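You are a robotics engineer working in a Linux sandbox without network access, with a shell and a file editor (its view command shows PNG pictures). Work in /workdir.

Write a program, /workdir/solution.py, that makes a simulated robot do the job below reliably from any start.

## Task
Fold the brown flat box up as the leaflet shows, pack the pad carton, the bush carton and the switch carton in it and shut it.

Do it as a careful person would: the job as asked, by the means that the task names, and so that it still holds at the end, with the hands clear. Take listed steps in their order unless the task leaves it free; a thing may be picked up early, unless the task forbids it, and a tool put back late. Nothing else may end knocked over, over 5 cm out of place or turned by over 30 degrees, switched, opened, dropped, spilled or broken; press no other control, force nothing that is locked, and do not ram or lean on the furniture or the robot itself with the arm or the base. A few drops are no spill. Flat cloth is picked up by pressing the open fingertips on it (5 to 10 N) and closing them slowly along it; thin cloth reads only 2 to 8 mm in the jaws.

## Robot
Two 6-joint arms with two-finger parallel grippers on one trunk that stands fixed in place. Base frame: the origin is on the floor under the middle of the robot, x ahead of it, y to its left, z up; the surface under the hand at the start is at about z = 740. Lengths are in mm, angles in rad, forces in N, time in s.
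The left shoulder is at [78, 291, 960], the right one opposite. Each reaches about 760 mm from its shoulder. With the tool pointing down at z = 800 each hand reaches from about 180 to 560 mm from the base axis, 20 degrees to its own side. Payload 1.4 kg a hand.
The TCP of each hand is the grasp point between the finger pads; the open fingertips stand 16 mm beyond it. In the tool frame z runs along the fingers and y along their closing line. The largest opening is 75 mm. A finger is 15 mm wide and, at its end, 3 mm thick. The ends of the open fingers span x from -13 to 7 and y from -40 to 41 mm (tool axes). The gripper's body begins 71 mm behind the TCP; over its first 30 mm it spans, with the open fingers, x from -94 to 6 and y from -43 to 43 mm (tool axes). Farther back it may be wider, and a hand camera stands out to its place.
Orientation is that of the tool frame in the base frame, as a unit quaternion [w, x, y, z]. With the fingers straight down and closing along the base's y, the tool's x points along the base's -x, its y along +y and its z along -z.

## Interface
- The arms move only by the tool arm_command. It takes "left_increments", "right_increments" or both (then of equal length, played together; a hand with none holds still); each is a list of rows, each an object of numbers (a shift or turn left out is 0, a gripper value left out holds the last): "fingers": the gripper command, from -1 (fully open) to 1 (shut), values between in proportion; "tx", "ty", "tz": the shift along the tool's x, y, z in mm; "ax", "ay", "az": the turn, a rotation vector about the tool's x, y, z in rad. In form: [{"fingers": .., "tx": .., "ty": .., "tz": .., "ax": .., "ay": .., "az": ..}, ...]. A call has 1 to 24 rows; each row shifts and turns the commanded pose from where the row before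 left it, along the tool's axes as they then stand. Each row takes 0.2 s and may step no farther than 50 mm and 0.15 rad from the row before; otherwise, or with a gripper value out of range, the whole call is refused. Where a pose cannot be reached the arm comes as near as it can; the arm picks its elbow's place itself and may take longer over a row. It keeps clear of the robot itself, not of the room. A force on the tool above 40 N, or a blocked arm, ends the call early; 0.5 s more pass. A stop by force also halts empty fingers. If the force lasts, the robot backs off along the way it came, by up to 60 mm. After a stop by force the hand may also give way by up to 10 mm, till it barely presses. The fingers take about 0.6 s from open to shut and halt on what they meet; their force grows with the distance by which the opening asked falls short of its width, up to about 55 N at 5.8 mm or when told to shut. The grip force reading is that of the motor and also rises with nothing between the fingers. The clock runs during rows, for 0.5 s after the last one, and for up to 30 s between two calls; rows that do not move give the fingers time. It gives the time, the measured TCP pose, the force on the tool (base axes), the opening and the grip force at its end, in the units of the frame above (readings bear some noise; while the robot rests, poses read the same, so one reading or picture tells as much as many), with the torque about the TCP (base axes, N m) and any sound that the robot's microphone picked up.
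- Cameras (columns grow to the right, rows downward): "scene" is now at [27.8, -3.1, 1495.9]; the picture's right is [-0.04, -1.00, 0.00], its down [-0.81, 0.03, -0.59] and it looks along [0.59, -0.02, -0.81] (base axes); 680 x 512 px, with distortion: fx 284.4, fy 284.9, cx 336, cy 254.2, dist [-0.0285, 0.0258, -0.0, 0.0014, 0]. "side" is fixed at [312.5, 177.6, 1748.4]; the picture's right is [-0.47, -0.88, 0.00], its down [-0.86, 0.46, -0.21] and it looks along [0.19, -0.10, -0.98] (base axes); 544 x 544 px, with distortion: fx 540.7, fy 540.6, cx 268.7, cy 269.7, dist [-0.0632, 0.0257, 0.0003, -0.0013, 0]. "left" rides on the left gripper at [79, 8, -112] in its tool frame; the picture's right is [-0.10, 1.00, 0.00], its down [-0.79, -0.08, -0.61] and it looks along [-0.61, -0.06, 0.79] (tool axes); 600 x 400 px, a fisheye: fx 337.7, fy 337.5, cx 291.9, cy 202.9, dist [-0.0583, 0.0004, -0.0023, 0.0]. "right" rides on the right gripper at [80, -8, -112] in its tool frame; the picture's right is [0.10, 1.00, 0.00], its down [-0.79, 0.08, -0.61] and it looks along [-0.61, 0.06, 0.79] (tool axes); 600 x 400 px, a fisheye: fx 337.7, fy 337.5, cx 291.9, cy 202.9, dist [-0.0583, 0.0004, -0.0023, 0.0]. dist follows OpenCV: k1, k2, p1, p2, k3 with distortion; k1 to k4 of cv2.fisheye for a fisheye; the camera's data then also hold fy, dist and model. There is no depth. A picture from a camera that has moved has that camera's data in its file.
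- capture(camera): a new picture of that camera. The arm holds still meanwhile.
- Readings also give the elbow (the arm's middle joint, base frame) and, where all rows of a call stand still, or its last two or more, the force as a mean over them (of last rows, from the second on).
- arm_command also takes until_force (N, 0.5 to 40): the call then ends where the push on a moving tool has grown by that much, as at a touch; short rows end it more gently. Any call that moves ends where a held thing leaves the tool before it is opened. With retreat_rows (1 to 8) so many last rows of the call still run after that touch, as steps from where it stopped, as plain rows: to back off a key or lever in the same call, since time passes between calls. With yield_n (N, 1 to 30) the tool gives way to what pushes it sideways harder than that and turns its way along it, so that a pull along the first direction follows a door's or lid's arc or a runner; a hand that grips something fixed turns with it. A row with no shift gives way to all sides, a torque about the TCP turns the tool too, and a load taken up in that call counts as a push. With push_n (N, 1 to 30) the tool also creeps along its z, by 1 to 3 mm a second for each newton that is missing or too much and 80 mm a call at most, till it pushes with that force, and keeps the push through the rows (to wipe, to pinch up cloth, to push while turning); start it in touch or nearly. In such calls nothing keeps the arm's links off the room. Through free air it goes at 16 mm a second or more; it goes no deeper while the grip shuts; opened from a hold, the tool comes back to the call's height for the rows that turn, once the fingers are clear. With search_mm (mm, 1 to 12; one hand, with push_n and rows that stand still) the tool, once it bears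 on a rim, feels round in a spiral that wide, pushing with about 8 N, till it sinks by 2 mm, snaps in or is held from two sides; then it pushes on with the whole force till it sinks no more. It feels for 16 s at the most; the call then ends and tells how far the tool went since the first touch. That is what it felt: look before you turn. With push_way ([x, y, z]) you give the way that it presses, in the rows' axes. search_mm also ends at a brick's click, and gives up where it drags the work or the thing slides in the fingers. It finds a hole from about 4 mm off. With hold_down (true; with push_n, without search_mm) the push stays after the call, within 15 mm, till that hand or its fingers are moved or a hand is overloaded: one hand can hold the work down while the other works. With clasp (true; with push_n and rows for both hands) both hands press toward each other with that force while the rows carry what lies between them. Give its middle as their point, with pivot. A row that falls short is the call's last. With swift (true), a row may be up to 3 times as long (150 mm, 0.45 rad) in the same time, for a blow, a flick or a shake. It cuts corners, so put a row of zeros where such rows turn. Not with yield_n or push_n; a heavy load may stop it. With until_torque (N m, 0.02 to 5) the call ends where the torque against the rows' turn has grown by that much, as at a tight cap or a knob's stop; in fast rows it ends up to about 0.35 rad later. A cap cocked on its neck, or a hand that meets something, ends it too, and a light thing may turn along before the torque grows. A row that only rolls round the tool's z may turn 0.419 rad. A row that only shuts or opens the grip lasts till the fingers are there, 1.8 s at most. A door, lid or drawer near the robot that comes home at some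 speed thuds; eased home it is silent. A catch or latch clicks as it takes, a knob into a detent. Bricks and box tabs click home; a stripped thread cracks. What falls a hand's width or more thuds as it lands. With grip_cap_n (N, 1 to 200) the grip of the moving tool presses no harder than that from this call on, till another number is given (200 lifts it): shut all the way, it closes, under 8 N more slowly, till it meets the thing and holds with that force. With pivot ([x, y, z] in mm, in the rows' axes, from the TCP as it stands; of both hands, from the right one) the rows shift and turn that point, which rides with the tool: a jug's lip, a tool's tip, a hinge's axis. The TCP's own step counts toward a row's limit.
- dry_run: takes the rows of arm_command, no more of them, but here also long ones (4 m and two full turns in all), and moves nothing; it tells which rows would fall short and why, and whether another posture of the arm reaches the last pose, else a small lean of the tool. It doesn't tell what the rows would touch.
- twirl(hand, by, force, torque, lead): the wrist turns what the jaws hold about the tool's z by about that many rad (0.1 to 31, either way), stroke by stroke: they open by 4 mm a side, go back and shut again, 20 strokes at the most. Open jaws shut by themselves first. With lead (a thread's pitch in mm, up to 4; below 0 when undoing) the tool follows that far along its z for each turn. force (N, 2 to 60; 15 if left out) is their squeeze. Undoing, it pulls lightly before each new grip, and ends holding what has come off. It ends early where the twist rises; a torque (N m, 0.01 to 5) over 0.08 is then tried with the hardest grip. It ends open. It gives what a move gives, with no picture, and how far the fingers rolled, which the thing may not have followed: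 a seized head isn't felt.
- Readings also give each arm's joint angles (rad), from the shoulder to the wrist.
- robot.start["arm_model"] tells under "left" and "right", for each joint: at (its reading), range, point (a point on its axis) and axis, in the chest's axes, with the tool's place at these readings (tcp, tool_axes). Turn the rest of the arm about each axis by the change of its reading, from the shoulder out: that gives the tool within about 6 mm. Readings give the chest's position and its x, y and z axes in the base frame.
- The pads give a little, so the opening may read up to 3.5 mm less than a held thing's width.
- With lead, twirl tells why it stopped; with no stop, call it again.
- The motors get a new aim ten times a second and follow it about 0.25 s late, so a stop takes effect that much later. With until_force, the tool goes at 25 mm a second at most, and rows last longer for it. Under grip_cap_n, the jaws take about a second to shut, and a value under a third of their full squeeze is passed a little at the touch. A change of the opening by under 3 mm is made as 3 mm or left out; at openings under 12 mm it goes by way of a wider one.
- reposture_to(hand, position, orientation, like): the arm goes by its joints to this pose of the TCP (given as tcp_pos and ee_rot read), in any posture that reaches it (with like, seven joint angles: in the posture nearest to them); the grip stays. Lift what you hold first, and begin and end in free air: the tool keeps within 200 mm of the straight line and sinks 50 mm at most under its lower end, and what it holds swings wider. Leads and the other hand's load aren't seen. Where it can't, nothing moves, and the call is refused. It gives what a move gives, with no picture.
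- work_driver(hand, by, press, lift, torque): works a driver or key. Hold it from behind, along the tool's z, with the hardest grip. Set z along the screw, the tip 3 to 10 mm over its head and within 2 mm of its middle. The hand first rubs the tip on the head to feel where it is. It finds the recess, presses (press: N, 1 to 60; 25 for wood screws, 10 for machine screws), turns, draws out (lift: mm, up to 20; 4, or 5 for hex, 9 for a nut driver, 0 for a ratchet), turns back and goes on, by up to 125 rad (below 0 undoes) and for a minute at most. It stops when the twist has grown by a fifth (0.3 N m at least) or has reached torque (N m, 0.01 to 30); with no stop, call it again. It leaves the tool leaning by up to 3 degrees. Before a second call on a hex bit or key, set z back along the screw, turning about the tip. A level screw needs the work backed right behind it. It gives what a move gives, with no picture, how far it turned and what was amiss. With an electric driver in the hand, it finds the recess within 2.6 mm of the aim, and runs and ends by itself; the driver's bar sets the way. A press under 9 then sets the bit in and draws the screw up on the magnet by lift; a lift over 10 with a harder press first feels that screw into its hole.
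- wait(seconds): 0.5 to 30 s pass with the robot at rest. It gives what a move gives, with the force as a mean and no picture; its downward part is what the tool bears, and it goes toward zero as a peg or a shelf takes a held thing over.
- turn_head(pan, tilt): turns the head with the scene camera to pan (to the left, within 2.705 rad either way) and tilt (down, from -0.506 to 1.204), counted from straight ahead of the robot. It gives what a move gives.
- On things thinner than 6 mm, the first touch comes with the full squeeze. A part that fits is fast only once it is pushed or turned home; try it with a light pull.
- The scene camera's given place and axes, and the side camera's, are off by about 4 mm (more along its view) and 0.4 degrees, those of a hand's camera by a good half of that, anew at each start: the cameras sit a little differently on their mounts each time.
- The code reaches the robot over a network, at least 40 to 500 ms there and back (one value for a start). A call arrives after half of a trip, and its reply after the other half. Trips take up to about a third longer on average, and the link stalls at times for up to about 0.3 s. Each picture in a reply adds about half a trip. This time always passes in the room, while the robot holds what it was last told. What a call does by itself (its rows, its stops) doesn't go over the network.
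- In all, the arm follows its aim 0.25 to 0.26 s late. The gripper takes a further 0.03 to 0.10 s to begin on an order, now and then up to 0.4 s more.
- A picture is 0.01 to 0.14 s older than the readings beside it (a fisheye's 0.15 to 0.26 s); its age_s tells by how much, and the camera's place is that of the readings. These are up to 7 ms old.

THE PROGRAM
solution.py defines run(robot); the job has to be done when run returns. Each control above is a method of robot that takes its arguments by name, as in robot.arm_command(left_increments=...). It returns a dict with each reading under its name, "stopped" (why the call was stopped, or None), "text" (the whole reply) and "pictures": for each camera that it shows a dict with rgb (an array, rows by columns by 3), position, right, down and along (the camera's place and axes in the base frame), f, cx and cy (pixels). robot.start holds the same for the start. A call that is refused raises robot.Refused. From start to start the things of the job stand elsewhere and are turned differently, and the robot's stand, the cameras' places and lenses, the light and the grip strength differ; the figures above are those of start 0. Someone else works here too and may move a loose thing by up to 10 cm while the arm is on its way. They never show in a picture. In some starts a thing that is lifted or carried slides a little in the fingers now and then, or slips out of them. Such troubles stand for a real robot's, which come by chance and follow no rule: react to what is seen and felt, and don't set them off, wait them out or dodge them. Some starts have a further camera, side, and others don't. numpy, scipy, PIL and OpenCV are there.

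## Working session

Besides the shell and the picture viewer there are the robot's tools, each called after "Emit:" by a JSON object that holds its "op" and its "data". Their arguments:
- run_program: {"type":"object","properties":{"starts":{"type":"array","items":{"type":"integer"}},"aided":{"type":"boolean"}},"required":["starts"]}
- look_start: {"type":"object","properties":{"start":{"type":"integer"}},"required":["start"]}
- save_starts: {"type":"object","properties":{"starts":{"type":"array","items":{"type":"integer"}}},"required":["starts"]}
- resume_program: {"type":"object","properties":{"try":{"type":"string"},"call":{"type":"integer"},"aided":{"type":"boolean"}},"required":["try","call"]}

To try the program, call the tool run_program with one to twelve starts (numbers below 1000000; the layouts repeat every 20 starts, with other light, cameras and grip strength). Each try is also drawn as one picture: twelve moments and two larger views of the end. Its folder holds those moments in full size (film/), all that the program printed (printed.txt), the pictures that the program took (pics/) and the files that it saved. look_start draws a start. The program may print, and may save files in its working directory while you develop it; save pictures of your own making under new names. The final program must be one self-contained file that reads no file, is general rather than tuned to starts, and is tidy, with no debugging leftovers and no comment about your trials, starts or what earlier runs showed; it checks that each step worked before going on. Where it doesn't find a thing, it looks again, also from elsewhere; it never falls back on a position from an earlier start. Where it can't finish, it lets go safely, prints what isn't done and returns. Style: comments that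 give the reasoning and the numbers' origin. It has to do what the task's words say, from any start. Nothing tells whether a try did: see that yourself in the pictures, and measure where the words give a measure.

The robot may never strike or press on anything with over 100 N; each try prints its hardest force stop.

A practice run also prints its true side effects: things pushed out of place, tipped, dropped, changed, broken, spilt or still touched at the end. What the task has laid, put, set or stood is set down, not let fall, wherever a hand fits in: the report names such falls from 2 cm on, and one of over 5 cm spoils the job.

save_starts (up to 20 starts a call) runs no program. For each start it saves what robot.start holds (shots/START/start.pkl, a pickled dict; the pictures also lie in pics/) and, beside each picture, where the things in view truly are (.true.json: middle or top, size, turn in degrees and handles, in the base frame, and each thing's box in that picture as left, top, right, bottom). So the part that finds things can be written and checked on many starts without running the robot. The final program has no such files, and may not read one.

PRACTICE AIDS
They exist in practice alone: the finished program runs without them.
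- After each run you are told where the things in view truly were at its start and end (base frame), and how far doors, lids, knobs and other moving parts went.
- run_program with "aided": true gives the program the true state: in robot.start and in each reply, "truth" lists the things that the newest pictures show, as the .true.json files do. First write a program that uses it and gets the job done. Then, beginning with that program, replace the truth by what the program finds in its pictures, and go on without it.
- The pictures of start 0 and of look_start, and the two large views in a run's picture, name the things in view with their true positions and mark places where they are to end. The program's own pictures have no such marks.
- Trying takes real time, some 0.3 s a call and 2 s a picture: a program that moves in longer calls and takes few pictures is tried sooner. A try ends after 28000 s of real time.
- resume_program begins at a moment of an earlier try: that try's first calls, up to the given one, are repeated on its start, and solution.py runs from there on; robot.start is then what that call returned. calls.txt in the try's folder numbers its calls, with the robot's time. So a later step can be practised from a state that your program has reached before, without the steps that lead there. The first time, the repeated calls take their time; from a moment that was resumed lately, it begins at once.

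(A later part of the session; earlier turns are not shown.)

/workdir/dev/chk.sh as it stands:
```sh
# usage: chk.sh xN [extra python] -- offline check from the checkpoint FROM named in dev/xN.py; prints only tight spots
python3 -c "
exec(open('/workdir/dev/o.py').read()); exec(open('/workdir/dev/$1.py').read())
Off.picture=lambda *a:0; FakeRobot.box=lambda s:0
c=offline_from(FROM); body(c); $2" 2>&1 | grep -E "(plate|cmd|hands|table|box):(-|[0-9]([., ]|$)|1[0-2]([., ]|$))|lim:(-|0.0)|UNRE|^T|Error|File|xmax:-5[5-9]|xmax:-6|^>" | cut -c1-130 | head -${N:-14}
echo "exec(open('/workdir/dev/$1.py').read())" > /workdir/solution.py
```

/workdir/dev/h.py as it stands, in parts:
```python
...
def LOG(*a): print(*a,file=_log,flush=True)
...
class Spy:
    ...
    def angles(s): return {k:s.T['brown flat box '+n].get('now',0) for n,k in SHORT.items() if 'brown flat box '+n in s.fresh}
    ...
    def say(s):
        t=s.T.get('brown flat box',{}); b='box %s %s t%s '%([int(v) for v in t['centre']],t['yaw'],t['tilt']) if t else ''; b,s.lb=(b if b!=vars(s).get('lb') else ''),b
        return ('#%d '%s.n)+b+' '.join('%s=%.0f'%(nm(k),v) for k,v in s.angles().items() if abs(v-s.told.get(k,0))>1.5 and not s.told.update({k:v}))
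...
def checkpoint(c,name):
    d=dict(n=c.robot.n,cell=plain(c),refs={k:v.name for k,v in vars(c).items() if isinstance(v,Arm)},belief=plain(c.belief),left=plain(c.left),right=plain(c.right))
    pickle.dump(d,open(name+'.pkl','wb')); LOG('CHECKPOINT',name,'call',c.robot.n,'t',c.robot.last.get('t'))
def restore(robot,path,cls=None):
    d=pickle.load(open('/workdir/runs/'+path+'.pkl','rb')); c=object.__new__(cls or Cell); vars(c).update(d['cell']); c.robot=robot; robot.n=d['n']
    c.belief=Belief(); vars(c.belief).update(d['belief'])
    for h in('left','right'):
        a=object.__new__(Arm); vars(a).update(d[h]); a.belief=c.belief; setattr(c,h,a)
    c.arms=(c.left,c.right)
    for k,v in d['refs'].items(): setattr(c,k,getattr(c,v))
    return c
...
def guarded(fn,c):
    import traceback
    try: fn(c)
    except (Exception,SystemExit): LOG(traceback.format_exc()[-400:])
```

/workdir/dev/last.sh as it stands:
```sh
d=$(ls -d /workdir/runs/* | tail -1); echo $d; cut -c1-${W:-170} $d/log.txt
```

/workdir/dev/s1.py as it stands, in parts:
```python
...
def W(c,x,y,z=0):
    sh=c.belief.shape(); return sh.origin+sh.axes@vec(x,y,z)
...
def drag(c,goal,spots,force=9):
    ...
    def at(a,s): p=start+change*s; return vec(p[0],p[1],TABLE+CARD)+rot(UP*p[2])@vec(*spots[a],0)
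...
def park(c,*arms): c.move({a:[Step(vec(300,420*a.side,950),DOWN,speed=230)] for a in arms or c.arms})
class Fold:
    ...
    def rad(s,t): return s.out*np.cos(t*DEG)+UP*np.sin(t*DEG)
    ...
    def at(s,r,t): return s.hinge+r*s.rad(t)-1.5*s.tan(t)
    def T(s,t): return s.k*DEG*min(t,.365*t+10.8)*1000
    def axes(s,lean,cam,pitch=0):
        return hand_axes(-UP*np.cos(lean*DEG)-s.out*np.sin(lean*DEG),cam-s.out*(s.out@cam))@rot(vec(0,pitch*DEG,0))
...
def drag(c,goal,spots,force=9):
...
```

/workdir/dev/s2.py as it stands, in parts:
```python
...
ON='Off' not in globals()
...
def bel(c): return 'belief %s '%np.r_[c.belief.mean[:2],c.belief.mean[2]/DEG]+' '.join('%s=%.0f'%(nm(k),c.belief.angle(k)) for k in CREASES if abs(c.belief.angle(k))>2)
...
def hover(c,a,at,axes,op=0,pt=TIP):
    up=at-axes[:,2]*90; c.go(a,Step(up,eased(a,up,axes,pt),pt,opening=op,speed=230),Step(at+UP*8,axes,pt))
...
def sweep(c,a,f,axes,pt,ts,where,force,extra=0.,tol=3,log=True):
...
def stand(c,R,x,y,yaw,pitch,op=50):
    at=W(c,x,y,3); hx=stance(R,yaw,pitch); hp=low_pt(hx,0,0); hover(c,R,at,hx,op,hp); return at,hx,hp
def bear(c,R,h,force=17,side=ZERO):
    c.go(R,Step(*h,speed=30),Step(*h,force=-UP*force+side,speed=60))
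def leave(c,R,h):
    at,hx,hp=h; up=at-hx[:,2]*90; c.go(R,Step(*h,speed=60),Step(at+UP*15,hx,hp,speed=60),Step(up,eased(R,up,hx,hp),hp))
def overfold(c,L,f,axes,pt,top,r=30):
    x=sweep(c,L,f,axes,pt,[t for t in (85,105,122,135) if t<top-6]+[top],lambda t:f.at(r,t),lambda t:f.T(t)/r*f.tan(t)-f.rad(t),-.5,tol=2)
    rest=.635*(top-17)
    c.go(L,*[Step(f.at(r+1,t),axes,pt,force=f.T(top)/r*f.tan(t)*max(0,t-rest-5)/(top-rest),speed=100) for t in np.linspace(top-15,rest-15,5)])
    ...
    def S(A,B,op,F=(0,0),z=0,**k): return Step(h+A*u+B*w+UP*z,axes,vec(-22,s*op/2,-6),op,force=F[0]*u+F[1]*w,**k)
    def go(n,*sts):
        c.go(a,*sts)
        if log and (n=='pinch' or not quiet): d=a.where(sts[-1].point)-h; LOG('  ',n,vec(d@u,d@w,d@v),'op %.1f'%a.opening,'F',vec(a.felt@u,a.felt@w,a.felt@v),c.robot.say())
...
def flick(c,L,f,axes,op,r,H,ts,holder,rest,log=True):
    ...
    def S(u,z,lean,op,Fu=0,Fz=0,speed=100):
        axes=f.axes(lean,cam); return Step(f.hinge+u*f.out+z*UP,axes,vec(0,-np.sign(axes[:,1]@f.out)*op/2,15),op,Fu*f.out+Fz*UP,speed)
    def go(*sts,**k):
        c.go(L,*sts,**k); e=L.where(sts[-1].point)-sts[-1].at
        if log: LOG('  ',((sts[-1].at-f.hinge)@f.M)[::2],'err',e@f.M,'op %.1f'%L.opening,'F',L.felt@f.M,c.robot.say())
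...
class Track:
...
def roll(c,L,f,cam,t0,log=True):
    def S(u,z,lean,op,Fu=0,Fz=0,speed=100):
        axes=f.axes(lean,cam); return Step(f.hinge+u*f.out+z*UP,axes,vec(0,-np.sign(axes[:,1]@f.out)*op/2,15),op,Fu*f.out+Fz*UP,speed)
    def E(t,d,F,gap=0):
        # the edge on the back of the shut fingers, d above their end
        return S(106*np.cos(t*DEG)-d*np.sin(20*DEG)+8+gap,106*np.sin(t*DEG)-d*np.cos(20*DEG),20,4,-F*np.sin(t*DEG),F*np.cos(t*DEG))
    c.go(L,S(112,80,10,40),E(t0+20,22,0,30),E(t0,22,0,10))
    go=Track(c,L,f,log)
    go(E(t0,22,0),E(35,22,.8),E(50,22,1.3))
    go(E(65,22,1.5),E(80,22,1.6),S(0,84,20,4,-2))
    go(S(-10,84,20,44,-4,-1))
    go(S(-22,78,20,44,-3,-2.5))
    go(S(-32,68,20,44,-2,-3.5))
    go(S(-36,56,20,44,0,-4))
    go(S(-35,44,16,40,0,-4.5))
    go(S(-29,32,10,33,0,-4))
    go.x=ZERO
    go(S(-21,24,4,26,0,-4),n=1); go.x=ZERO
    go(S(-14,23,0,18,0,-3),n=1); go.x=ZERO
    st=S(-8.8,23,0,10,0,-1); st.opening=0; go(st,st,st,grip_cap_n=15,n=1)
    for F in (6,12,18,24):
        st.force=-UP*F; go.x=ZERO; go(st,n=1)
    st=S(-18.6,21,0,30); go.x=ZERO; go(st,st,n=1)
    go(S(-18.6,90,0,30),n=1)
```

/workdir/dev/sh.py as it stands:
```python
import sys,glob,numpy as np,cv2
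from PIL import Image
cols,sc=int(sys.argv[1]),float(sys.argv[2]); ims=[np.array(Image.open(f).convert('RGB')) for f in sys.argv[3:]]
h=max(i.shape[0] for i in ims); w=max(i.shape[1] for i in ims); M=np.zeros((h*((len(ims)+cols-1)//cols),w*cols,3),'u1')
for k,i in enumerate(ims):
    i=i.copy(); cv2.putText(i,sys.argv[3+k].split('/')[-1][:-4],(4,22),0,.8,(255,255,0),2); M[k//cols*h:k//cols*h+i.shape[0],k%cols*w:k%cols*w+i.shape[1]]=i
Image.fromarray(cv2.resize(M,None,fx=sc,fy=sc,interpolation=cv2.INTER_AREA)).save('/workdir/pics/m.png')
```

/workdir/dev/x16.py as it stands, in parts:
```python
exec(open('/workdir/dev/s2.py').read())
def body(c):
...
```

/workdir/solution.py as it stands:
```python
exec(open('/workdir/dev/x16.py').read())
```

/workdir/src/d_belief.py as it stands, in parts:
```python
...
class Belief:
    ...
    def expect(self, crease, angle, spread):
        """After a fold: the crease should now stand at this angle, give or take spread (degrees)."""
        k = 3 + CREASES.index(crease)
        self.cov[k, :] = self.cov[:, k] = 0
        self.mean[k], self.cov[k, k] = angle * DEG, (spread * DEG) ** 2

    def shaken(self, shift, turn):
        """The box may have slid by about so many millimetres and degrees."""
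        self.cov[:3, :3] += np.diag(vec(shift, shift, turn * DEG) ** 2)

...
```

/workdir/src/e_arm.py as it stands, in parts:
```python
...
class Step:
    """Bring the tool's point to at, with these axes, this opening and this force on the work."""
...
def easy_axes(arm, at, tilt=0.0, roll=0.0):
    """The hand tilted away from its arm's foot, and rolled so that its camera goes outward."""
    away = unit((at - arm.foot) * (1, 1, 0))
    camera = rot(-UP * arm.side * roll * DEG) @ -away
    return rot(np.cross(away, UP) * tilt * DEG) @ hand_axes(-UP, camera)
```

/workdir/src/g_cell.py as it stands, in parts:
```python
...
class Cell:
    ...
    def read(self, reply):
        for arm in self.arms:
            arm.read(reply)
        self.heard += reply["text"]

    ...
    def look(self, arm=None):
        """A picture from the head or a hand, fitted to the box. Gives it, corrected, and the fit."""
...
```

Emit:
{"op": "resume_program", "data": {"try": "050_start13", "call": 188, "aided": true}}

```text
start 13: the program ran to its end; ended at 314 s after 21 calls; force stops 1, the hardest at 40 N; side effects: kit box is still touched; kit box front is still touched; kit box inner is still touched; picture: runs/052_start13/film.png
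truly, at the start (base frame, mm): brown flat box middle [374.0, 34.0, 741.0], turned 172.0 degrees; pad carton middle [377.0, 341.0, 748.0], turned -11.0 degrees; brown flat box inside top [374.0, 32.0, 743.0], turned 172.0 degrees; bush carton middle [601.0, -307.0, 750.0], turned 54.0 degrees; switch carton middle [410.0, -372.0, 751.0], turned -56.0 degrees; brown flat box lid flap middle [335.0, -240.0, 741.0], turned to 0.0 degrees (shut 90.0, open 0.0); brown flat box lid middle [348.0, -153.0, 741.0], turned to -0.0 degrees (shut 90.0, open 0.0); brown flat box right side middle [248.0, 52.0, 741.0], turned to 0.0 degrees (shut 90.0, open 0.0); brown flat box right lid wing middle [232.0, -140.0, 741.0], turned to 0.0 degrees (shut 90.0, open 0.0); brown flat box right front ear middle [262.0, 148.0, 741.0], turned to -0.0 degrees (shut 90.0, open 0.0); brown flat box left lid wing middle [462.0, -173.0, 741.0], turned to 0.0 degrees (shut 90.0, open 0.0); brown flat box right back ear middle [235.0, -44.0, 741.0], turned to 0.0 degrees (shut 90.0, open 0.0); brown flat box back wall middle [360.0, -62.0, 741.0], turned to -0.0 degrees (shut 90.0, open 0.0); brown flat box front wall middle [388.0, 130.0, 741.0], turned to -0.0 degrees (shut 90.0, open 0.0); brown flat box wall top middle [392.0, 159.0, 741.0], turned to -0.0 degrees (shut 90.0, open 0.0); brown flat box inner wall middle [396.0, 187.0, 741.0], turned to -0.0 degrees (shut 90.0, open 0.0)
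truly, at the end (base frame, mm): brown flat box middle [379.0, 39.0, 742.0], turned 180.0 degrees; pad carton middle [377.0, 341.0, 748.0], turned -11.0 degrees; brown flat box inside top [379.0, 37.0, 743.0], turned 180.0 degrees; bush carton middle [601.0, -307.0, 750.0], turned 54.0 degrees; switch carton middle [410.0, -372.0, 751.0], turned -56.0 degrees; brown flat box inner wall middle [379.0, 95.0, 775.0], turned to 96.4 degrees (shut 90.0, open 0.0); brown flat box front wall middle [379.0, 112.0, 767.0], turned to 88.0 degrees (shut 90.0, open 0.0); brown flat box wall top middle [379.0, 110.0, 795.0], turned to 57.1 degrees (shut 90.0, open 0.0); brown flat box back wall middle [378.0, -58.0, 742.0], turned to 0.1 degrees (shut 90.0, open 0.0); brown flat box right front ear middle [306.0, 108.0, 768.0], turned to 89.4 degrees (shut 90.0, open 0.0); brown flat box right back ear middle [304.0, -34.0, 768.0], turned to 79.4 degrees (shut 90.0, open 0.0); brown flat box left back ear middle [453.0, -34.0, 768.0], turned to 80.4 degrees (shut 90.0, open 0.0); brown flat box left front ear middle [452.0, 107.0, 768.0], turned to 89.4 degrees (shut 90.0, open 0.0); brown flat box right side middle [276.0, 40.0, 767.0], turned to 87.9 degrees (shut 90.0, open 0.0); brown flat box left side middle [481.0, 39.0, 767.0], turned to 87.9 degrees (shut 90.0, open 0.0); brown flat box lid middle [378.0, -150.0, 741.0], turned to 0.0 degrees (shut 90.0, open 0.0)
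truly, parts that move: brown flat box lid flap turns from 90 (shut) to 0 (open) degrees: 0 at the start, 0 to 0 on the way, 0 at the end; brown flat box lid turns from 90 (shut) to 0 (open) degrees: -0 at the start, -0.1 to -0 on the way, 0 at the end; brown flat box right side turns from 90 (shut) to 0 (open) degrees: 0 at the start, 0 to 88.3 on the way, 87.9 at the end; brown flat box right lid wing turns from 90 (shut) to 0 (open) degrees: 0 at the start, 0 to 0 on the way, 0 at the end; brown flat box right front ear turns from 90 (shut) to 0 (open) degrees: -0 at the start, -0 to 112 on the way, 89.4 at the end; brown flat box left lid wing turns from 90 (shut) to 0 (open) degrees: 0 at the start, 0 to 0 on the way, 0 at the end; brown flat box right back ear turns from 90 (shut) to 0 (open) degrees: 0 at the start, 0 to 79.5 on the way, 79.4 at the end; brown flat box back wall turns from 90 (shut) to 0 (open) degrees: -0 at the start, -0 to 0.1 on the way, 0.1 at the end
```

```bash
cd /workdir && sh dev/last.sh | tail -n +11
```

```text
   [-35.  44.] lag [  2.7  -1.3 -10.7] x [-0.1 -6.1] op 40.3 F [ 2. 15.] #199 front=92 top=63 inner=26 s-=85
   [-29.  32.] lag [  4.5  -0.9 -18.4] x [-0.5 -8.2] op 35.8 F [ 4. 21.] #200 top=49 inner=51 s+=86 e--=108
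   [-29.  32.] lag [  4.3  -1.2 -18.5] x [ -0.9 -11.8] op 35.6 F [ 2. 26.] #201 e+-=109
   [-21.  24.] lag [ 1.3 -1.8  2.1] x [0. 0.] op 26.0 F [1. 1.] #202 front=88 top=70 inner=84 s+=88 s-=88 e+-=89 e--=89
   [-14.  23.] lag [-0.1 -2.   3.1] x [0. 0.] op 16.5 F [2. 3.] #203 inner=98
   [-9. 23.] lag [-2.3 -1.2  2.9] x [0. 0.] op 9.0 F [ 1. -1.] #204 front=90 inner=111
   [-9. 23.] lag [-2.3 -0.7  3.3] x [0. 0.] op 9.0 F [1. 6.] #205 
   [-9. 23.] lag [-2.8 -0.3  2.7] x [0. 0.] op 9.0 F [-0. 13.] #206 
   [-9. 23.] lag [-2.1  0.1  2. ] x [0. 0.] op 9.0 F [-0. 20.] #207 
   [-9. 23.] lag [-1.8  0.2  1.5] x [0. 0.] op 9.0 F [ 0. 27.] #208 
   ! 209 stopped in row 2 (left hand): the force on the tool passed its limit at 40 N (the readings are from after the stop); the commanded pose is now the measured one
orkdir/src/g_cell.py", line 56, in go
    self.move({arm: steps}, **options)
    ~~~~~~~~~^^^^^^^^^^^^^^^^^^^^^^^^^
  File "/workdir/src/g_cell.py", line 49, in move
    raise Trouble(reply["stopped"] or "out of reach")
<run_path>.Trouble: stopped in row 2 (left hand): the force on the tool passed its limit at 40 N (the readings are from after the stop); the commanded pose is now the mea
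```

```bash
cd /workdir && python3 - <<'E'
s=open('dev/s2.py').read()
a=s.rindex("    go(S(-22,78,20,44,-3,-2.5))")
s=s[:a]+'''    go(S(-22,76,20,40,-3,-2.5))
    go(S(-26,64,20,36,-2,-4.5))
    go(S(-26,53,20,34,0,-7))
    go(S(-27,45,16,33,0,-7))
    go(S(-25,36,10,30,0,-5))
    go.x=ZERO
    go(S(-20,28,4,25,0,-4),n=1); go.x=ZERO
    go(S(-14,22,0,18,0,-4),n=1); go.x=ZERO
    st=S(-8.8,16,0,10,0,-2); st.opening=0; go(st,st,st,grip_cap_n=20,n=1); go.x=ZERO
    st=S(-18.6,21,0,30); go(st,st,n=1); go.x=ZERO
    go(S(-18.6,90,0,30),n=1)
def raise_side(c,L,f,axes,pt,t0,top):
    d=min(12,f.at(51,t0)[2]-TABLE-1.5)
    where=lambda t:f.at(51,t)+axes[:,2]*np.interp(t,(25,70),(d,14))
    def force(t):
        eps=25-max(0,t-30)*.4
        return max(f.T(t),80)/51/np.sin((t+eps)*DEG)*f.rad(180-eps)
    c.go(L,Step(where(t0)+f.out*7,axes,pt,speed=40),Step(where(t0),axes,pt,force=force(t0),speed=40)); f.say(L,pt,'on')
    sweep(c,L,f,axes,pt,(30,45,60),where,force,.5,log=False)
    f.k=.17; overfold(c,L,f,axes,pt,top); c.go(L,Step(f.at(35,70)+f.out*5+UP*50,axes,pt))
def side(c,sx,top=154):
    L,R=c.arms; key=('side',sx)
    h=stand(c,R,-40*sx,47,110 if sx<0 else 95,16)
    f=Fold(c,101.5*sx,-28,(sx,0),.24); axes=f.axes(6,vec(0,1,0),-30)
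    pt=flick(c,L,f,axes,50,50.9,6,(8,18,28,36),lambda:bear(c,R,h,17,f.out*1.5),11,log=False)
    if ON and c.robot.angles()[key]<6: raise SystemExit
    raise_side(c,L,f,axes,pt,11,top); leave(c,R,h)
    c.belief.expect(key,85,12); c.belief.shaken(6,1.5)
    for sy in(1,-1): c.belief.expect(('ear',sx,sy),-8,8)
    LOG(c.look(L)[1],c.look(R)[1],bel(c),c.robot.say())
'''
open('dev/s2.py','w').write(s)
E
cat > dev/x17.py <<'E'
exec(open('/workdir/dev/s2.py').read())
def body(c):
    L,R=c.arms
    side(c,-1); drag(c,vec(385,30,np.pi),{L:(0,-155),R:(0,275)}); c.look(L); c.look(R); side(c,1)
    if ON: park(c); c.look(); checkpoint(c,'sides')
FROM='035_start13/far'
def run(robot):
    c=restore(Spy(robot),FROM); guarded(body,c)
E
sh dev/chk.sh x17
```

```text
   28 bear lim:0.13,r lead:-99,r box:10.1,mid+,s-
   46 leave lim:0.13,r box:10.1,mid+,s-
```

Emit:
{"op": "resume_program", "data": {"try": "035_start13", "call": 52, "aided": true}}

```text
start 13: the program ran to its end; ended at 158 s after 48 calls; force stops 0; side effects: kit box is still touched; picture: runs/053_start13/film.png
truly, at the start (base frame, mm): brown flat box middle [374.0, 34.0, 741.0], turned 172.0 degrees; pad carton middle [377.0, 341.0, 748.0], turned -11.0 degrees; brown flat box inside top [374.0, 32.0, 743.0], turned 172.0 degrees; bush carton middle [601.0, -307.0, 750.0], turned 54.0 degrees; switch carton middle [410.0, -372.0, 751.0], turned -56.0 degrees; brown flat box lid flap middle [335.0, -240.0, 741.0], turned to 0.0 degrees (shut 90.0, open 0.0); brown flat box lid middle [348.0, -153.0, 741.0], turned to -0.0 degrees (shut 90.0, open 0.0); brown flat box right side middle [248.0, 52.0, 741.0], turned to 0.0 degrees (shut 90.0, open 0.0); brown flat box right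 lid wing middle [232.0, -140.0, 741.0], turned to 0.0 degrees (shut 90.0, open 0.0); brown flat box right front ear middle [262.0, 148.0, 741.0], turned to -0.0 degrees (shut 90.0, open 0.0); brown flat box left lid wing middle [462.0, -173.0, 741.0], turned to 0.0 degrees (shut 90.0, open 0.0); brown flat box right back ear middle [235.0, -44.0, 741.0], turned to 0.0 degrees (shut 90.0, open 0.0); brown flat box back wall middle [360.0, -62.0, 741.0], turned to -0.0 degrees (shut 90.0, open 0.0); brown flat box front wall middle [388.0, 130.0, 741.0], turned to -0.0 degrees (shut 90.0, open 0.0); brown flat box wall top middle [392.0, 159.0, 741.0], turned to -0.0 degrees (shut 90.0, open 0.0); brown flat box inner wall middle [396.0, 187.0, 741.0], turned to -0.0 degrees (shut 90.0, open 0.0)
truly, at the end (base frame, mm): brown flat box middle [387.0, 29.0, 741.0], turned 179.0 degrees; pad carton middle [377.0, 341.0, 748.0], turned -11.0 degrees; brown flat box inside top [387.0, 27.0, 743.0], turned 179.0 degrees; bush carton middle [601.0, -307.0, 750.0], turned 54.0 degrees; switch carton middle [410.0, -372.0, 751.0], turned -56.0 degrees; brown flat box right side middle [260.0, 30.0, 744.0], turned to 4.7 degrees (shut 90.0, open 0.0); brown flat box back wall middle [386.0, -69.0, 741.0], turned to 0.2 degrees (shut 90.0, open 0.0); brown flat box right front ear middle [261.0, 127.0, 744.0], turned to 0.0 degrees (shut 90.0, open 0.0); brown flat box left side middle [494.0, 28.0, 766.0], turned to 77.2 degrees (shut 90.0, open 0.0); brown flat box left back ear middle [493.0, -69.0, 766.0], turned to -1.2 degrees (shut 90.0, open 0.0); brown flat box right back ear middle [259.0, -67.0, 744.0], turned to 0.1 degrees (shut 90.0, open 0.0); brown flat box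 lid middle [385.0, -161.0, 742.0], turned to -0.1 degrees (shut 90.0, open 0.0); brown flat box front wall middle [388.0, 126.0, 742.0], turned to 0.1 degrees (shut 90.0, open 0.0); brown flat box left front ear middle [496.0, 125.0, 766.0], turned to -1.2 degrees (shut 90.0, open 0.0); brown flat box left lid wing middle [501.0, -165.0, 742.0], turned to 0.2 degrees (shut 90.0, open 0.0); brown flat box wall top middle [388.0, 155.0, 742.0], turned to -0.1 degrees (shut 90.0, open 0.0)
truly, parts that move: brown flat box lid flap turns from 90 (shut) to 0 (open) degrees: 0 at the start, 0 to 0 on the way, -0 at the end; brown flat box lid turns from 90 (shut) to 0 (open) degrees: -0 at the start, -0.1 to -0 on the way, -0.1 at the end; brown flat box right side turns from 90 (shut) to 0 (open) degrees: 0 at the start, 0 to 19.1 on the way, 4.7 at the end; brown flat box right lid wing turns from 90 (shut) to 0 (open) degrees: 0 at the start, 0 to 0.2 on the way, 0.2 at the end; brown flat box right front ear turns from 90 (shut) to 0 (open) degrees: -0 at the start, -0 to -0 on the way, 0 at the end; brown flat box left lid wing turns from 90 (shut) to 0 (open) degrees: 0 at the start, 0 to 0.2 on the way, 0.2 at the end; brown flat box right back ear turns from 90 (shut) to 0 (open) degrees: 0 at the start, 0 to 0.1 on the way, 0.1 at the end; brown flat box back wall turns from 90 (shut) to 0 (open) degrees: -0 at the start, -0 to 0.2 on the way, 0.2 at the end
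```

```bash
cd /workdir && sh dev/last.sh
```

```text
/workdir/runs/053_start13
   touch z -0.4 lag 1.6 F [-2.1  1.6  5.7] -> -0.3
   H [52.6  1.1  0.2] F [6.4 0.3 2.4] #58 box [360, 28, 741] 178.0 t0 
   down [59.7  2.3  8.3] F [-1.  -0.5  0.4] #63 s-=11
   on [49.3 -4.7 -0.7] F [ 6.8 -1.2 -0.6] #64 
   t 85 x -0.5 lag 10.8 rad 7.9 side 4.3 #68 s-=72
   t 85 x 0.5 lag -1.1 rad 3.3 side 3.4 #69 s-=87
   t 105 x 0.4 lag -4.8 rad -1.2 side 2.9 #70 s-=117
   t 122 x 0.0 lag -4.8 rad -0.8 side 3.1 #71 s-=135
   t 135 x -0.3 lag 0.4 rad -0.8 side 3.3 #72 e-+=-2 e--=-2
   t 154 x -0.3 lag 6.6 rad -9.7 side 2.8 #73 e--=-4
   t 154 x 0.4 lag 6.7 rad -9.8 side 2.6 #74 
   t 154 x 1.2 lag 6.7 rad -9.8 side 2.8 #75 s-=137 e-+=-4
   t 154 x 1.9 lag 6.7 rad -9.8 side 3.4 #76 
(135, 181) (80, 168) belief [358.1  30.  179. ] s-=79 e-+=-8 #81 box [360, 28, 742] 178.0 t0 s-=78 e-+=-1 e--=-1
   drag [10.8 -1.6 -0. ] [10.9 -0.2 -0. ]
   drag [ 2.3 -1.6 -0. ] [ 1.6 -0.1 -0. ]
   touch z 1.5 lag 3.5 F [-2.   4.5 18. ] -> -0.5
   H [49.5 -6.7 -2.2] F [ 5.8 -1.3  0.8] #95 box [386, 28, 741] 180.0 t0 
   down [55.7 -1.9  7.8] F [-1.   0.8 -1.5] #100 box [387, 29, 741] 179.0 t0 s+=5
Traceback (most recent call last):
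  File "<string>", line 52, in guarded
  File "<string>", line 4, in body
  File "<string>", line 131, in side
SystemExit
```

```bash
cd /workdir && cut -c1-140 runs/042_start13/log.txt | head -14; cut -c1-140 runs/043_start13/log.txt | head -14; cut -c1-140 runs/041_start13/log.txt | sed -n '1,28p'; ls runs/053_start13/pics; python3 dev/sh.py 2 0.8 $(ls runs/053_start13/pics/*left.png | tail -2) runs/053_start13/film/11*.png runs/053_start13/film/04*.png
```

```text
   drag [ 9.9 -1.9 -0. ] [ 9.2 -0.7 -0. ]
   drag [ 2.7 -2.3 -0. ] [-1.  -0.7 -0. ]
   touch z 1.5 lag 3.5 F [-1.8  4.5 16.7] -> -0.5
   held [1.1 0.6 4. ] [-0.5 -2.4 22.1]
   in [49.4 -4.  -0.7] F [ 7.8 -1.9  0.8] #93 box [388, 30, 741] -180.0 t0 s-=82 e-+=-10 e--=-10
   down [49.6 -3.3 -2. ] F [ 5.  -4.4 11.4] #94 box [388, 30, 741] -180.0 t0 s-=82 e-+=-10 e--=-10
   H belief [387.9  32.8 180.8] s-=83 [49.7 -4.6 -1.9] F [ 6.  -0.2 -0.4] #95 box [388, 30, 741] -180.0 t0 s-=82 e-+=-10 e--=-10
   t 8 x 1.0 lag 3.2 rad -1.2 side 5.1 #96 box [388, 30, 741] -180.0 t0 s+=5 s-=82 e-+=-10 e--=-10
   t 18 x 1.9 lag 5.0 rad -1.5 side 5.8 #97 box [388, 30, 741] -180.0 t0 s+=13 s-=82 e-+=-10 e--=-10
   t 28 x 2.9 lag 4.2 rad -1.7 side 6.5 #98 box [389, 30, 741] 180.0 t0 s+=24 s-=82 e-+=-10 e--=-10
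   t 36 x 3.6 lag -21.8 rad -18.1 side -3.0 #99 box [389, 31, 741] 180.0 t0 s+=10 s-=82 e-+=-10 e--=-10
   down [52.6 -1.6  8.9] F [-1.9  0.4 -1.4] #100 box [389, 31, 741] 180.0 t0 s+=10 s-=82 e-+=-10 e--=-10
   on [47.2  4.5  3.1] F [ 4.5 -0.8  1.2] #101 box [389, 31, 741] 180.0 t0 s+=10 s-=82 e-+=-10 e--=-10
   t 30 x 0.5 lag 1.8 rad -0.3 side 0.1 #102 box [389, 31, 741] 180.0 t0 s+=23 s-=82 e-+=-10 e--=-10
   t 85 x -0.5 lag -14.1 rad -1.7 side 0.2 #118 box [389, 31, 741] 180.0 t0 s+=111 s-=82 e-+=-10 e--=-10
   t 105 x -1.8 lag -7.6 rad 1.5 side -0.2 #119 box [389, 31, 741] 180.0 t0 s+=117 s-=82 e-+=-10 e--=-10
   t 122 x -2.8 lag -4.2 rad 2.7 side -0.5 #120 box [389, 31, 741] 180.0 t0 s+=127 s-=82 e-+=-10 e--=-10
   t 135 x -3.5 lag -2.0 rad 3.5 side -1.1 #121 box [389, 31, 741] 180.0 t0 s+=135 s-=82 e++=-1 e+-=-1 e-+=-10 e--=-10
   t 148 x -4.0 lag 4.1 rad 3.7 side -1.7 #122 box [389, 31, 741] 180.0 t0 s+=137 s-=82 e++=-4 e+-=-4 e-+=-10 e--=-10
   t 148 x -2.5 lag 2.9 rad 4.0 side -1.3 #123 box [389, 31, 741] 180.0 t0 s+=139 s-=82 e++=-8 e+-=-8 e-+=-10 e--=-10
   t 148 x -1.4 lag 2.2 rad 3.8 side -1.2 #124 box [389, 31, 741] 180.0 t0 s+=140 s-=82 e++=-12 e+-=-12 e-+=-10 e--=-10
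   t 148 x -0.6 lag 1.7 rad 3.9 side -1.3 #125 box [389, 31, 741] 180.0 t0 s+=141 s-=82 e++=-14 e+-=-14 e-+=-10 e--=-10
(126, 192) (63, 107) belief [387.4  33.5 180.5] s+=80 s-=84 #130 box [389, 31, 741] 180.0 t0 s+=78 s-=82 e++=-1 e-+=-10
CHECKPOINT sides call 132 t None
   touch z -0.7 lag 1.3 F [-0.5  0.4  4.8] -> -0.3
   held [2.  1.8 5.9] [-3.5 -2.3 23.8]
   H belief [356.   31.1 178.2]  [53.6  0.8  0.3] F [7.4 1.3 3.5] #58 box [360, 28, 741] 178.0 t0 
   t 8 x 1.0 lag 3.4 rad 1.5 side -1.6 #59 box [360, 28, 741] 178.0 t0 s-=2
   t 18 x 1.7 lag 3.5 rad 1.3 side -2.2 #60 box [360, 28, 741] 178.0 t0 s-=13
   t 28 x 2.6 lag 4.7 rad 0.8 side -3.1 #61 box [360, 29, 741] 179.0 t0 s-=22
   t 36 x 3.8 lag -0.9 rad 1.4 side -3.1 #62 box [360, 29, 741] 179.0 t0 s-=38
   down [50.5  0.9 11.5] F [-0.1  0.2 -0.6] #63 box [360, 29, 741] 179.0 t0 s-=10
   on [49.7 -5.3  0.7] F [ 8.  -1.1 -0.7] #64 box [360, 29, 741] 179.0 t0 s-=11
   t 30 x 1.0 lag 0.5 rad -0.7 side -0.1 #65 box [360, 29, 741] 179.0 t0 s-=29
   t 45 x 1.1 lag 2.7 rad 0.5 side -0.6 #66 box [360, 29, 741] 179.0 t0 s-=41
   t 60 x 1.7 lag -1.2 rad 2.0 side -1.2 #67 box [360, 29, 741] 179.0 t0 s-=61
   t 80 x 1.5 lag -12.7 rad -1.4 side -1.1 #68 box [360, 29, 741] 179.0 t0 s-=101
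   t 100 x 0.2 lag -20.0 rad -2.7 side 4.3 #69 box [360, 29, 741] 179.0 t0 s-=136 e-+=-2 e--=-2
   t 120 x -1.4 lag -8.9 rad 1.9 side 4.4 #70 box [360, 29, 741] 179.0 t0 s-=137 e-+=-4 e--=-4
   t 137 x -2.2 lag 0.1 rad 2.8 side 4.6 #71 box [360, 29, 741] 179.0 t0 s-=139 e-+=-8 e--=-8
   t 150 x -2.1 lag 6.0 rad 2.1 side 4.9 #72 box [360, 29, 741] 179.0 t0 s-=143 e-+=-17 e--=-17
   t 150 x -1.5 lag 4.4 rad 2.6 side 4.8 #73 box [360, 29, 741] 179.0 t0 s-=145 e-+=-24 e--=-24
   t 150 x -1.0 lag 4.2 rad 2.5 side 4.9 #74 box [360, 29, 741] 179.0 t0 s-=146 e-+=-26 e--=-26
   t 150 x -0.5 lag 3.3 rad 2.6 side 5.0 #75 box [360, 29, 741] 179.0 t0 s-=147 e-+=-29 e--=-29
   rest [15.6 -0.1 81.9] F [-0.8 -0.  -2.3] #76 box [360, 29, 741] 179.0 t0 s-=83 e-+=-10 e--=-10
(131, 168) (0, 159) belief [357.6  29.4 178.9] s-=83 #79 box [360, 29, 742] 179.0 t0 s-=83 e-+=-10 e--=-10
CHECKPOINT s-1 call 79 t None
   drag [10.1 -1.4 -0. ] [10.  -0.4 -0. ]
   drag [ 1.7 -2.2 -0. ] [-1.5 -0.8 -0. ]
   touch z 1.6 lag 3.6 F [-1.5  5.3 17.1] -> -0.5
   held [0.4 0.6 6. ] [ 1.  -0.6 22.8]
   H belief [388.2  33.  180.5] s-=83 [49.1 -4.  -1.3] F [7.7 0.2 0.5] #93 box [389, 30, 741] 180.0 t0 s-=82 e-+=-10 e--=-10
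070_left.json
070_left.png
100_left.json
100_left.png
101_right.json
101_right.png
108_left.json
108_left.png
109_right.json
109_right.png
114_left.json
114_left.png
```

View /workdir/pics/m.png

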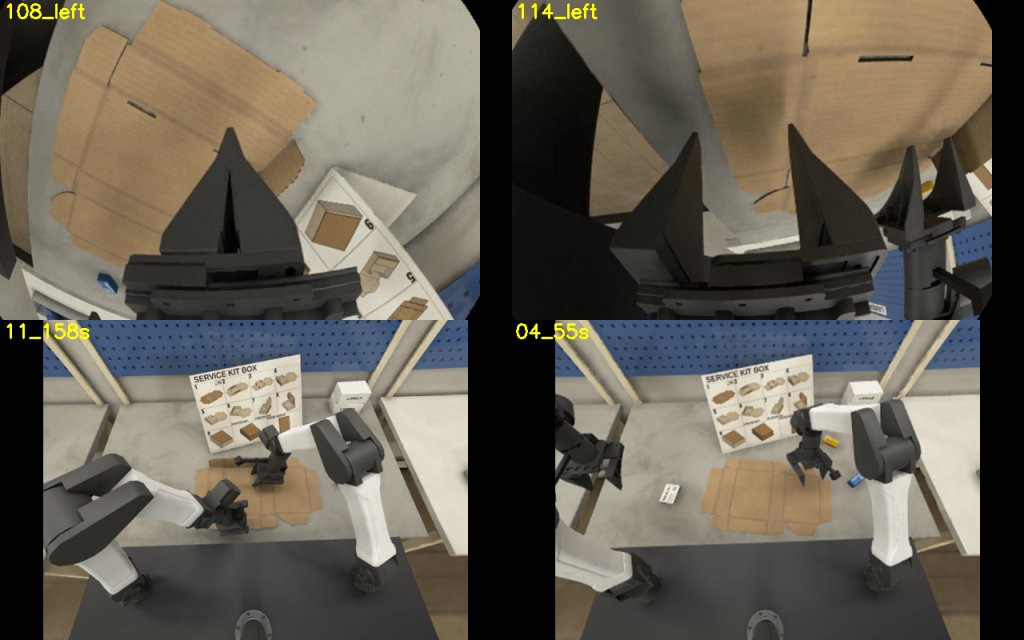

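```bash
cd /workdir
sh dev/chk.sh x16
```

```text
   11 __call__ hands:31.6,body,body cmd:58 box:12.0,mid+,e--
   14 leave hands:43.5,body,body cmd:45 box:8.0,mid-,e-+
```

Emit:
{"op": "resume_program", "data": {"try": "050_start13", "call": 188, "aided": true}}

```text
start 13: the program ran to its end; ended at 320 s after 22 calls; force stops 0; side effects: none; picture: runs/054_start13/film.png
truly, at the start (base frame, mm): brown flat box middle [374.0, 34.0, 741.0], turned 172.0 degrees; pad carton middle [377.0, 341.0, 748.0], turned -11.0 degrees; brown flat box inside top [374.0, 32.0, 743.0], turned 172.0 degrees; bush carton middle [601.0, -307.0, 750.0], turned 54.0 degrees; switch carton middle [410.0, -372.0, 751.0], turned -56.0 degrees; brown flat box lid flap middle [335.0, -240.0, 741.0], turned to 0.0 degrees (shut 90.0, open 0.0); brown flat box lid middle [348.0, -153.0, 741.0], turned to -0.0 degrees (shut 90.0, open 0.0); brown flat box right side middle [248.0, 52.0, 741.0], turned to 0.0 degrees (shut 90.0, open 0.0); brown flat box right lid wing middle [232.0, -140.0, 741.0], turned to 0.0 degrees (shut 90.0, open 0.0); brown flat box right front ear middle [262.0, 148.0, 741.0], turned to -0.0 degrees (shut 90.0, open 0.0); brown flat box left lid wing middle [462.0, -173.0, 741.0], turned to 0.0 degrees (shut 90.0, open 0.0); brown flat box right back ear middle [235.0, -44.0, 741.0], turned to 0.0 degrees (shut 90.0, open 0.0); brown flat box back wall middle [360.0, -62.0, 741.0], turned to -0.0 degrees (shut 90.0, open 0.0); brown flat box front wall middle [388.0, 130.0, 741.0], turned to -0.0 degrees (shut 90.0, open 0.0); brown flat box wall top middle [392.0, 159.0, 741.0], turned to -0.0 degrees (shut 90.0, open 0.0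); brown flat box inner wall middle [396.0, 187.0, 741.0], turned to -0.0 degrees (shut 90.0, open 0.0)
truly, at the end (base frame, mm): brown flat box middle [379.0, 29.0, 741.0], turned 180.0 degrees; pad carton middle [377.0, 341.0, 748.0], turned -11.0 degrees; brown flat box inside top [379.0, 27.0, 743.0], turned 180.0 degrees; bush carton middle [601.0, -307.0, 750.0], turned 54.0 degrees; switch carton middle [410.0, -372.0, 751.0], turned -56.0 degrees; brown flat box lid flap middle [378.0, -248.0, 742.0], turned to 0.0 degrees (shut 90.0, open 0.0); brown flat box right lid wing middle [262.0, -163.0, 742.0], turned to 0.2 degrees (shut 90.0, open 0.0); brown flat box wall top middle [380.0, 131.0, 785.0], turned to 52.9 degrees (shut 90.0, open 0.0); brown flat box lid middle [378.0, -160.0, 742.0], turned to -0.2 degrees (shut 90.0, open 0.0); brown flat box inner wall middle [380.0, 113.0, 807.0], turned to 28.4 degrees (shut 90.0, open 0.0); brown flat box right front ear middle [302.0, 102.0, 772.0], turned to 81.3 degrees (shut 90.0, open 0.0); brown flat box front wall middle [380.0, 116.0, 762.0], turned to 52.1 degrees (shut 90.0, open 0.0); brown flat box left lid wing middle [494.0, -164.0, 742.0], turned to 0.2 degrees (shut 90.0, open 0.0); brown flat box left front ear middle [455.0, 101.0, 770.0], turned to 82.2 degrees (shut 90.0, open 0.0); brown flat box right back ear middle [300.0, -44.0, 772.0], turned to 79.5 degrees (shut 90.0, open 0.0); brown flat box back wall middle [379.0, -68.0, 742.0], turned to 0.2 degrees (shut 90.0, open 0.0)
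truly, parts that move: brown flat box lid flap turns from 90 (shut) to 0 (open) degrees: 0 at the start, 0 to 0 on the way, 0 at the end; brown flat box lid turns from 90 (shut) to 0 (open) degrees: -0 at the start, -0.2 to -0 on the way, -0.2 at the end; brown flat box right side turns from 90 (shut) to 0 (open) degrees: 0 at the start, 0 to 91.6 on the way, 78.9 at the end; brown flat box right lid wing turns from 90 (shut) to 0 (open) degrees: 0 at the start, 0 to 0.2 on the way, 0.2 at the end; brown flat box right front ear turns from 90 (shut) to 0 (open) degrees: -0 at the start, -0 to 111.2 on the way, 81.3 at the end; brown flat box left lid wing turns from 90 (shut) to 0 (open) degrees: 0 at the start, 0 to 0.2 on the way, 0.2 at the end; brown flat box right back ear turns from 90 (shut) to 0 (open) degrees: 0 at the start, 0 to 79.5 on the way, 79.5 at the end; brown flat box back wall turns from 90 (shut) to 0 (open) degrees: -0 at the start, -0 to 0.2 on the way, 0.2 at the end
```

```bash
cd /workdir && sh dev/last.sh | tail -n +5
```

```text
   [-10.  84.] lag [ 5.1 -2.  -2.5] x [ 0.5 -0.1] op 43.7 F [3. 3.] #193 
   [-22.  76.] lag [ 1.4 -1.5 -4.9] x [ 1.1 -0.2] op 39.8 F [4. 5.] #194 top=23 inner=13 e+-=107 e--=117
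   [-22.  76.] lag [ 2.2 -1.4 -4.1] x [ 1.  -1.2] op 39.8 F [3. 7.] #195 s-=79
   [-26.  64.] lag [ 3.4  0.4 -1.5] x [ 1.  -1.9] op 36.1 F [-0.  7.] #196 top=51 e+-=109 e--=110
   [-26.  53.] lag [ 3.3  1.6 -4.7] x [ 1.4 -1.9] op 33.6 F [-2. 12.] #197 front=91 top=70 s+=84 s-=84 e--=108
   [-26.  53.] lag [ 3.6  2.  -3.9] x [ 1.6 -2.7] op 33.9 F [-1. 12.] #198 e+-=111
   [-27.  45.] lag [ 3.1  1.4 -5.5] x [ 1.8 -3.2] op 33.3 F [ 0. 12.] #199 top=83 s+=90 s-=90
   [-27.  45.] lag [ 1.8  2.1 -3.9] x [ 1.9 -4.1] op 33.6 F [-1. 14.] #200 top=87 e+-=108 e--=102
   [-25.  36.] lag [  4.    1.1 -12.1] x [ 1.8 -4.8] op 31.9 F [ 1. 15.] #201 
   [-25.  36.] lag [  4.1   1.2 -12.1] x [ 1.7 -7.1] op 31.9 F [ 0. 19.] #202 
   [-20.  28.] lag [  5.9   1.3 -17.7] x [0. 0.] op 30.2 F [ 4. 12.] #203 top=84 inner=20 e+-=106 e--=94
   [-14.  22.] lag [  1.6   1.4 -15.2] x [0. 0.] op 18.2 F [ 1. 11.] #204 top=97 inner=49 e+-=90 e--=90
   [-9. 16.] lag [  0.7   1.4 -18.7] x [0. 0.] op 14.8 F [ 2. 13.] #205 inner=60
   [-19.  21.] lag [  3.1   3.8 -11.9] x [0. 0.] op 30.0 F [-1.  2.] #206 front=88 top=92 inner=45
   [-19.  90.] lag [-1.5  0.3  1.8] x [0. 0.] op 30.0 F [ 0. -2.] #207 front=52 top=53 inner=28 s+=79 s-=83 e+-=81 e--=82
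CHECKPOINT front call 210 t None
#210 
```

```bash
cd /workdir && cat >> dev/s2.py <<'E'
def roll2(c,L,f,cam,log=True):
    def S(u,z,lean,op,Fu=0,Fz=0,speed=100):
        axes=f.axes(lean,cam); return Step(f.hinge+u*f.out+z*UP,axes,vec(0,-np.sign(axes[:,1]@f.out)*op/2,15),op,Fu*f.out+Fz*UP,speed)
    c.go(L,S(45,130,10,54,speed=230),S(30,85,20,54))
    go=Track(c,L,f,log)
    go(S(10,70,20,54),S(-8,64,20,54,-.7,-1),S(-23,55,20,52,0,-2))
    go(S(-33,47,18,42,0,-3))
    go(S(-31,35,12,34,0,-3))
    go(S(-23,25,5,25,0,-2.5)); go.x=ZERO
    go(S(-15,21,0,17,0,-2),n=1); go.x=ZERO
    st=S(-8.8,20,0,10,0,-1); st.opening=0; go(st,st,st,n=1,grip_cap_n=200); go.x=ZERO
    st=S(-18.6,21,0,30); go(st,st,n=1); go.x=ZERO
    go(S(-18.6,90,0,30),n=1)
E
cat > dev/x18.py <<'E'
exec(open('/workdir/dev/s2.py').read())
def body(c):
    L,R=c.arms; cam=vec(-1,0,0)
    at=W(c,0,30,3); hx=easy_axes(R,at,22,-62); h=at,hx,TIP; hover(c,R,at,hx); bear(c,R,h,12)
    f=Fold(c,0,-71.5,(0,-1),.3)
    roll2(c,L,f,cam); leave(c,R,h)
    for k in('front','top','inner'): c.belief.expect(k,90,2)
    if ON: park(c); c.look(); checkpoint(c,'front'); LOG(c.robot.say())
FROM='054_start13/front'
def run(robot):
    c=restore(Spy(robot),FROM); guarded(body,c)
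E
sh dev/chk.sh x18
```

```text
   0 hover box:12.2,mid-,e-+
   1 bear lead:-69,r box:8.2,mid-,e-+
   4 __call__ hands:37.6,tip-,body box:11.5,mid+,front
   5 __call__ hands:36.3,body,body box:4.8,mid+,top
   6 __call__ hands:32.4,body,body box:0.1,mid+,top
   7 __call__ hands:32.1,body,body cmd:50 box:-1.6,mid+,top
   8 __call__ hands:34.9,body,body cmd:57 box:-1.2,mid+,inner
   9 __call__ hands:35.1,body,body box:5.3,mid+,front
   11 leave hands:43.5,body,body cmd:44 box:8.2,mid-,e-+
```

Emit:
{"op": "resume_program", "data": {"try": "054_start13", "call": 210, "aided": true}}

```text
start 13: the program ran to its end; ended at 346 s after 17 calls; force stops 0; side effects: none; picture: runs/055_start13/film.png
truly, at the start (base frame, mm): brown flat box middle [374.0, 34.0, 741.0], turned 172.0 degrees; pad carton middle [377.0, 341.0, 748.0], turned -11.0 degrees; brown flat box inside top [374.0, 32.0, 743.0], turned 172.0 degrees; bush carton middle [601.0, -307.0, 750.0], turned 54.0 degrees; switch carton middle [410.0, -372.0, 751.0], turned -56.0 degrees; brown flat box lid flap middle [335.0, -240.0, 741.0], turned to 0.0 degrees (shut 90.0, open 0.0); brown flat box lid middle [348.0, -153.0, 741.0], turned to -0.0 degrees (shut 90.0, open 0.0); brown flat box right side middle [248.0, 52.0, 741.0], turned to 0.0 degrees (shut 90.0, open 0.0); brown flat box right lid wing middle [232.0, -140.0, 741.0], turned to 0.0 degrees (shut 90.0, open 0.0); brown flat box right front ear middle [262.0, 148.0, 741.0], turned to -0.0 degrees (shut 90.0, open 0.0); brown flat box left lid wing middle [462.0, -173.0, 741.0], turned to 0.0 degrees (shut 90.0, open 0.0); brown flat box right back ear middle [235.0, -44.0, 741.0], turned to 0.0 degrees (shut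 90.0, open 0.0); brown flat box back wall middle [360.0, -62.0, 741.0], turned to -0.0 degrees (shut 90.0, open 0.0); brown flat box front wall middle [388.0, 130.0, 741.0], turned to -0.0 degrees (shut 90.0, open 0.0); brown flat box wall top middle [392.0, 159.0, 741.0], turned to -0.0 degrees (shut 90.0, open 0.0); brown flat box inner wall middle [396.0, 187.0, 741.0], turned to -0.0 degrees (shut 90.0, open 0.0)
truly, at the end (base frame, mm): brown flat box middle [379.0, 29.0, 742.0], turned 180.0 degrees; pad carton middle [377.0, 341.0, 748.0], turned -11.0 degrees; brown flat box inside top [379.0, 27.0, 743.0], turned 180.0 degrees; bush carton middle [601.0, -307.0, 750.0], turned 54.0 degrees; switch carton middle [410.0, -372.0, 751.0], turned -56.0 degrees; brown flat box lid flap middle [377.0, -248.0, 741.0], turned to 0.0 degrees (shut 90.0, open 0.0); brown flat box right lid wing middle [262.0, -163.0, 742.0], turned to 0.2 degrees (shut 90.0, open 0.0); brown flat box lid middle [378.0, -161.0, 742.0], turned to -0.1 degrees (shut 90.0, open 0.0); brown flat box wall top middle [380.0, 132.0, 785.0], turned to 27.9 degrees (shut 90.0, open 0.0); brown flat box inner wall middle [380.0, 114.0, 805.0], turned to 60.0 degrees (shut 90.0, open 0.0); brown flat box right front ear middle [302.0, 102.0, 772.0], turned to 81.3 degrees (shut 90.0, open 0.0); brown flat box front wall middle [380.0, 116.0, 762.0], turned to 52.0 degrees (shut 90.0, open 0.0); brown flat box left lid wing middle [494.0, -164.0, 742.0], turned to 0.2 degrees (shut 90.0, open 0.0); brown flat box left front ear middle [455.0, 100.0, 770.0], turned to 82.2 degrees (shut 90.0, open 0.0); brown flat box right back ear middle [300.0, -44.0, 772.0], turned to 79.5 degrees (shut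 90.0, open 0.0); brown flat box back wall middle [379.0, -69.0, 742.0], turned to 0.1 degrees (shut 90.0, open 0.0)
truly, parts that move: brown flat box lid flap turns from 90 (shut) to 0 (open) degrees: 0 at the start, 0 to 0 on the way, 0 at the end; brown flat box lid turns from 90 (shut) to 0 (open) degrees: -0 at the start, -0.2 to -0 on the way, -0.1 at the end; brown flat box right side turns from 90 (shut) to 0 (open) degrees: 0 at the start, 0 to 92.1 on the way, 78.9 at the end; brown flat box right lid wing turns from 90 (shut) to 0 (open) degrees: 0 at the start, 0 to 0.2 on the way, 0.2 at the end; brown flat box right front ear turns from 90 (shut) to 0 (open) degrees: -0 at the start, -0 to 124.2 on the way, 81.3 at the end; brown flat box left lid wing turns from 90 (shut) to 0 (open) degrees: 0 at the start, 0 to 0.2 on the way, 0.2 at the end; brown flat box right back ear turns from 90 (shut) to 0 (open) degrees: 0 at the start, 0 to 79.5 on the way, 79.5 at the end; brown flat box back wall turns from 90 (shut) to 0 (open) degrees: -0 at the start, -0 to 0.2 on the way, 0.1 at the end
```

```bash
cd /workdir && sh dev/last.sh
```

```text
/workdir/runs/055_start13
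   [-23.  55.] lag [ 1.   0.5 -4.1] x [0. 0.] op 51.0 F [1. 4.] #214 box [379, 29, 741] 180.0 t0 front=78 top=63 inner=32 s+=80 s-=82 e++=80 e+-=105 e-+=80 e--=95
   [-33.  47.] lag [ 3.2  0.6 -5.1] x [-0.2 -0.8] op 42.3 F [2. 6.] #215 front=91 s+=88 s-=87 e+-=124 e--=112
   [-33.  47.] lag [ 3.1  0.7 -5. ] x [-0.1 -1.6] op 42.3 F [2. 7.] #216 
   [-31.  35.] lag [  3.1   1.1 -14.9] x [ 0.  -2.4] op 37.0 F [ 4. 13.] #217 top=58 inner=41
   [-31.  35.] lag [  3.2   1.1 -15.1] x [-0.5 -5.4] op 36.7 F [ 3. 18.] #218 s+=90
   [-23.  25.] lag [  6.1   0.8 -23. ] x [-1.  -8.3] op 34.7 F [ 4. 23.] #219 top=53 inner=51 s+=92 e--=110
   [-23.  25.] lag [  6.5   0.7 -22.8] x [ -1.3 -12.9] op 34.7 F [ 5. 29.] #220 s-=88
   [-15.  21.] lag [  9.2   1.1 -25.4] x [0. 0.] op 34.2 F [ 4. 13.] #221 
   [-9. 20.] lag [  6.7   1.3 -25.4] x [0. 0.] op 24.1 F [ 3. 15.] #222 top=-4 inner=119 e+-=109 e--=102
   [-19.  21.] lag [  4.4   1.6 -18.2] x [0. 0.] op 30.2 F [-0.  4.] #223 front=85 top=40 inner=91 s+=87 e+-=89 e--=89
   [-19.  90.] lag [-2.6 -0.9  2.1] x [0. 0.] op 30.2 F [-1. -1.] #224 front=52 top=28 inner=60 s+=79 s-=83 e+-=81 e--=82
CHECKPOINT front call 227 t None
#227 box [379, 29, 742] 180.0 t0 
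```

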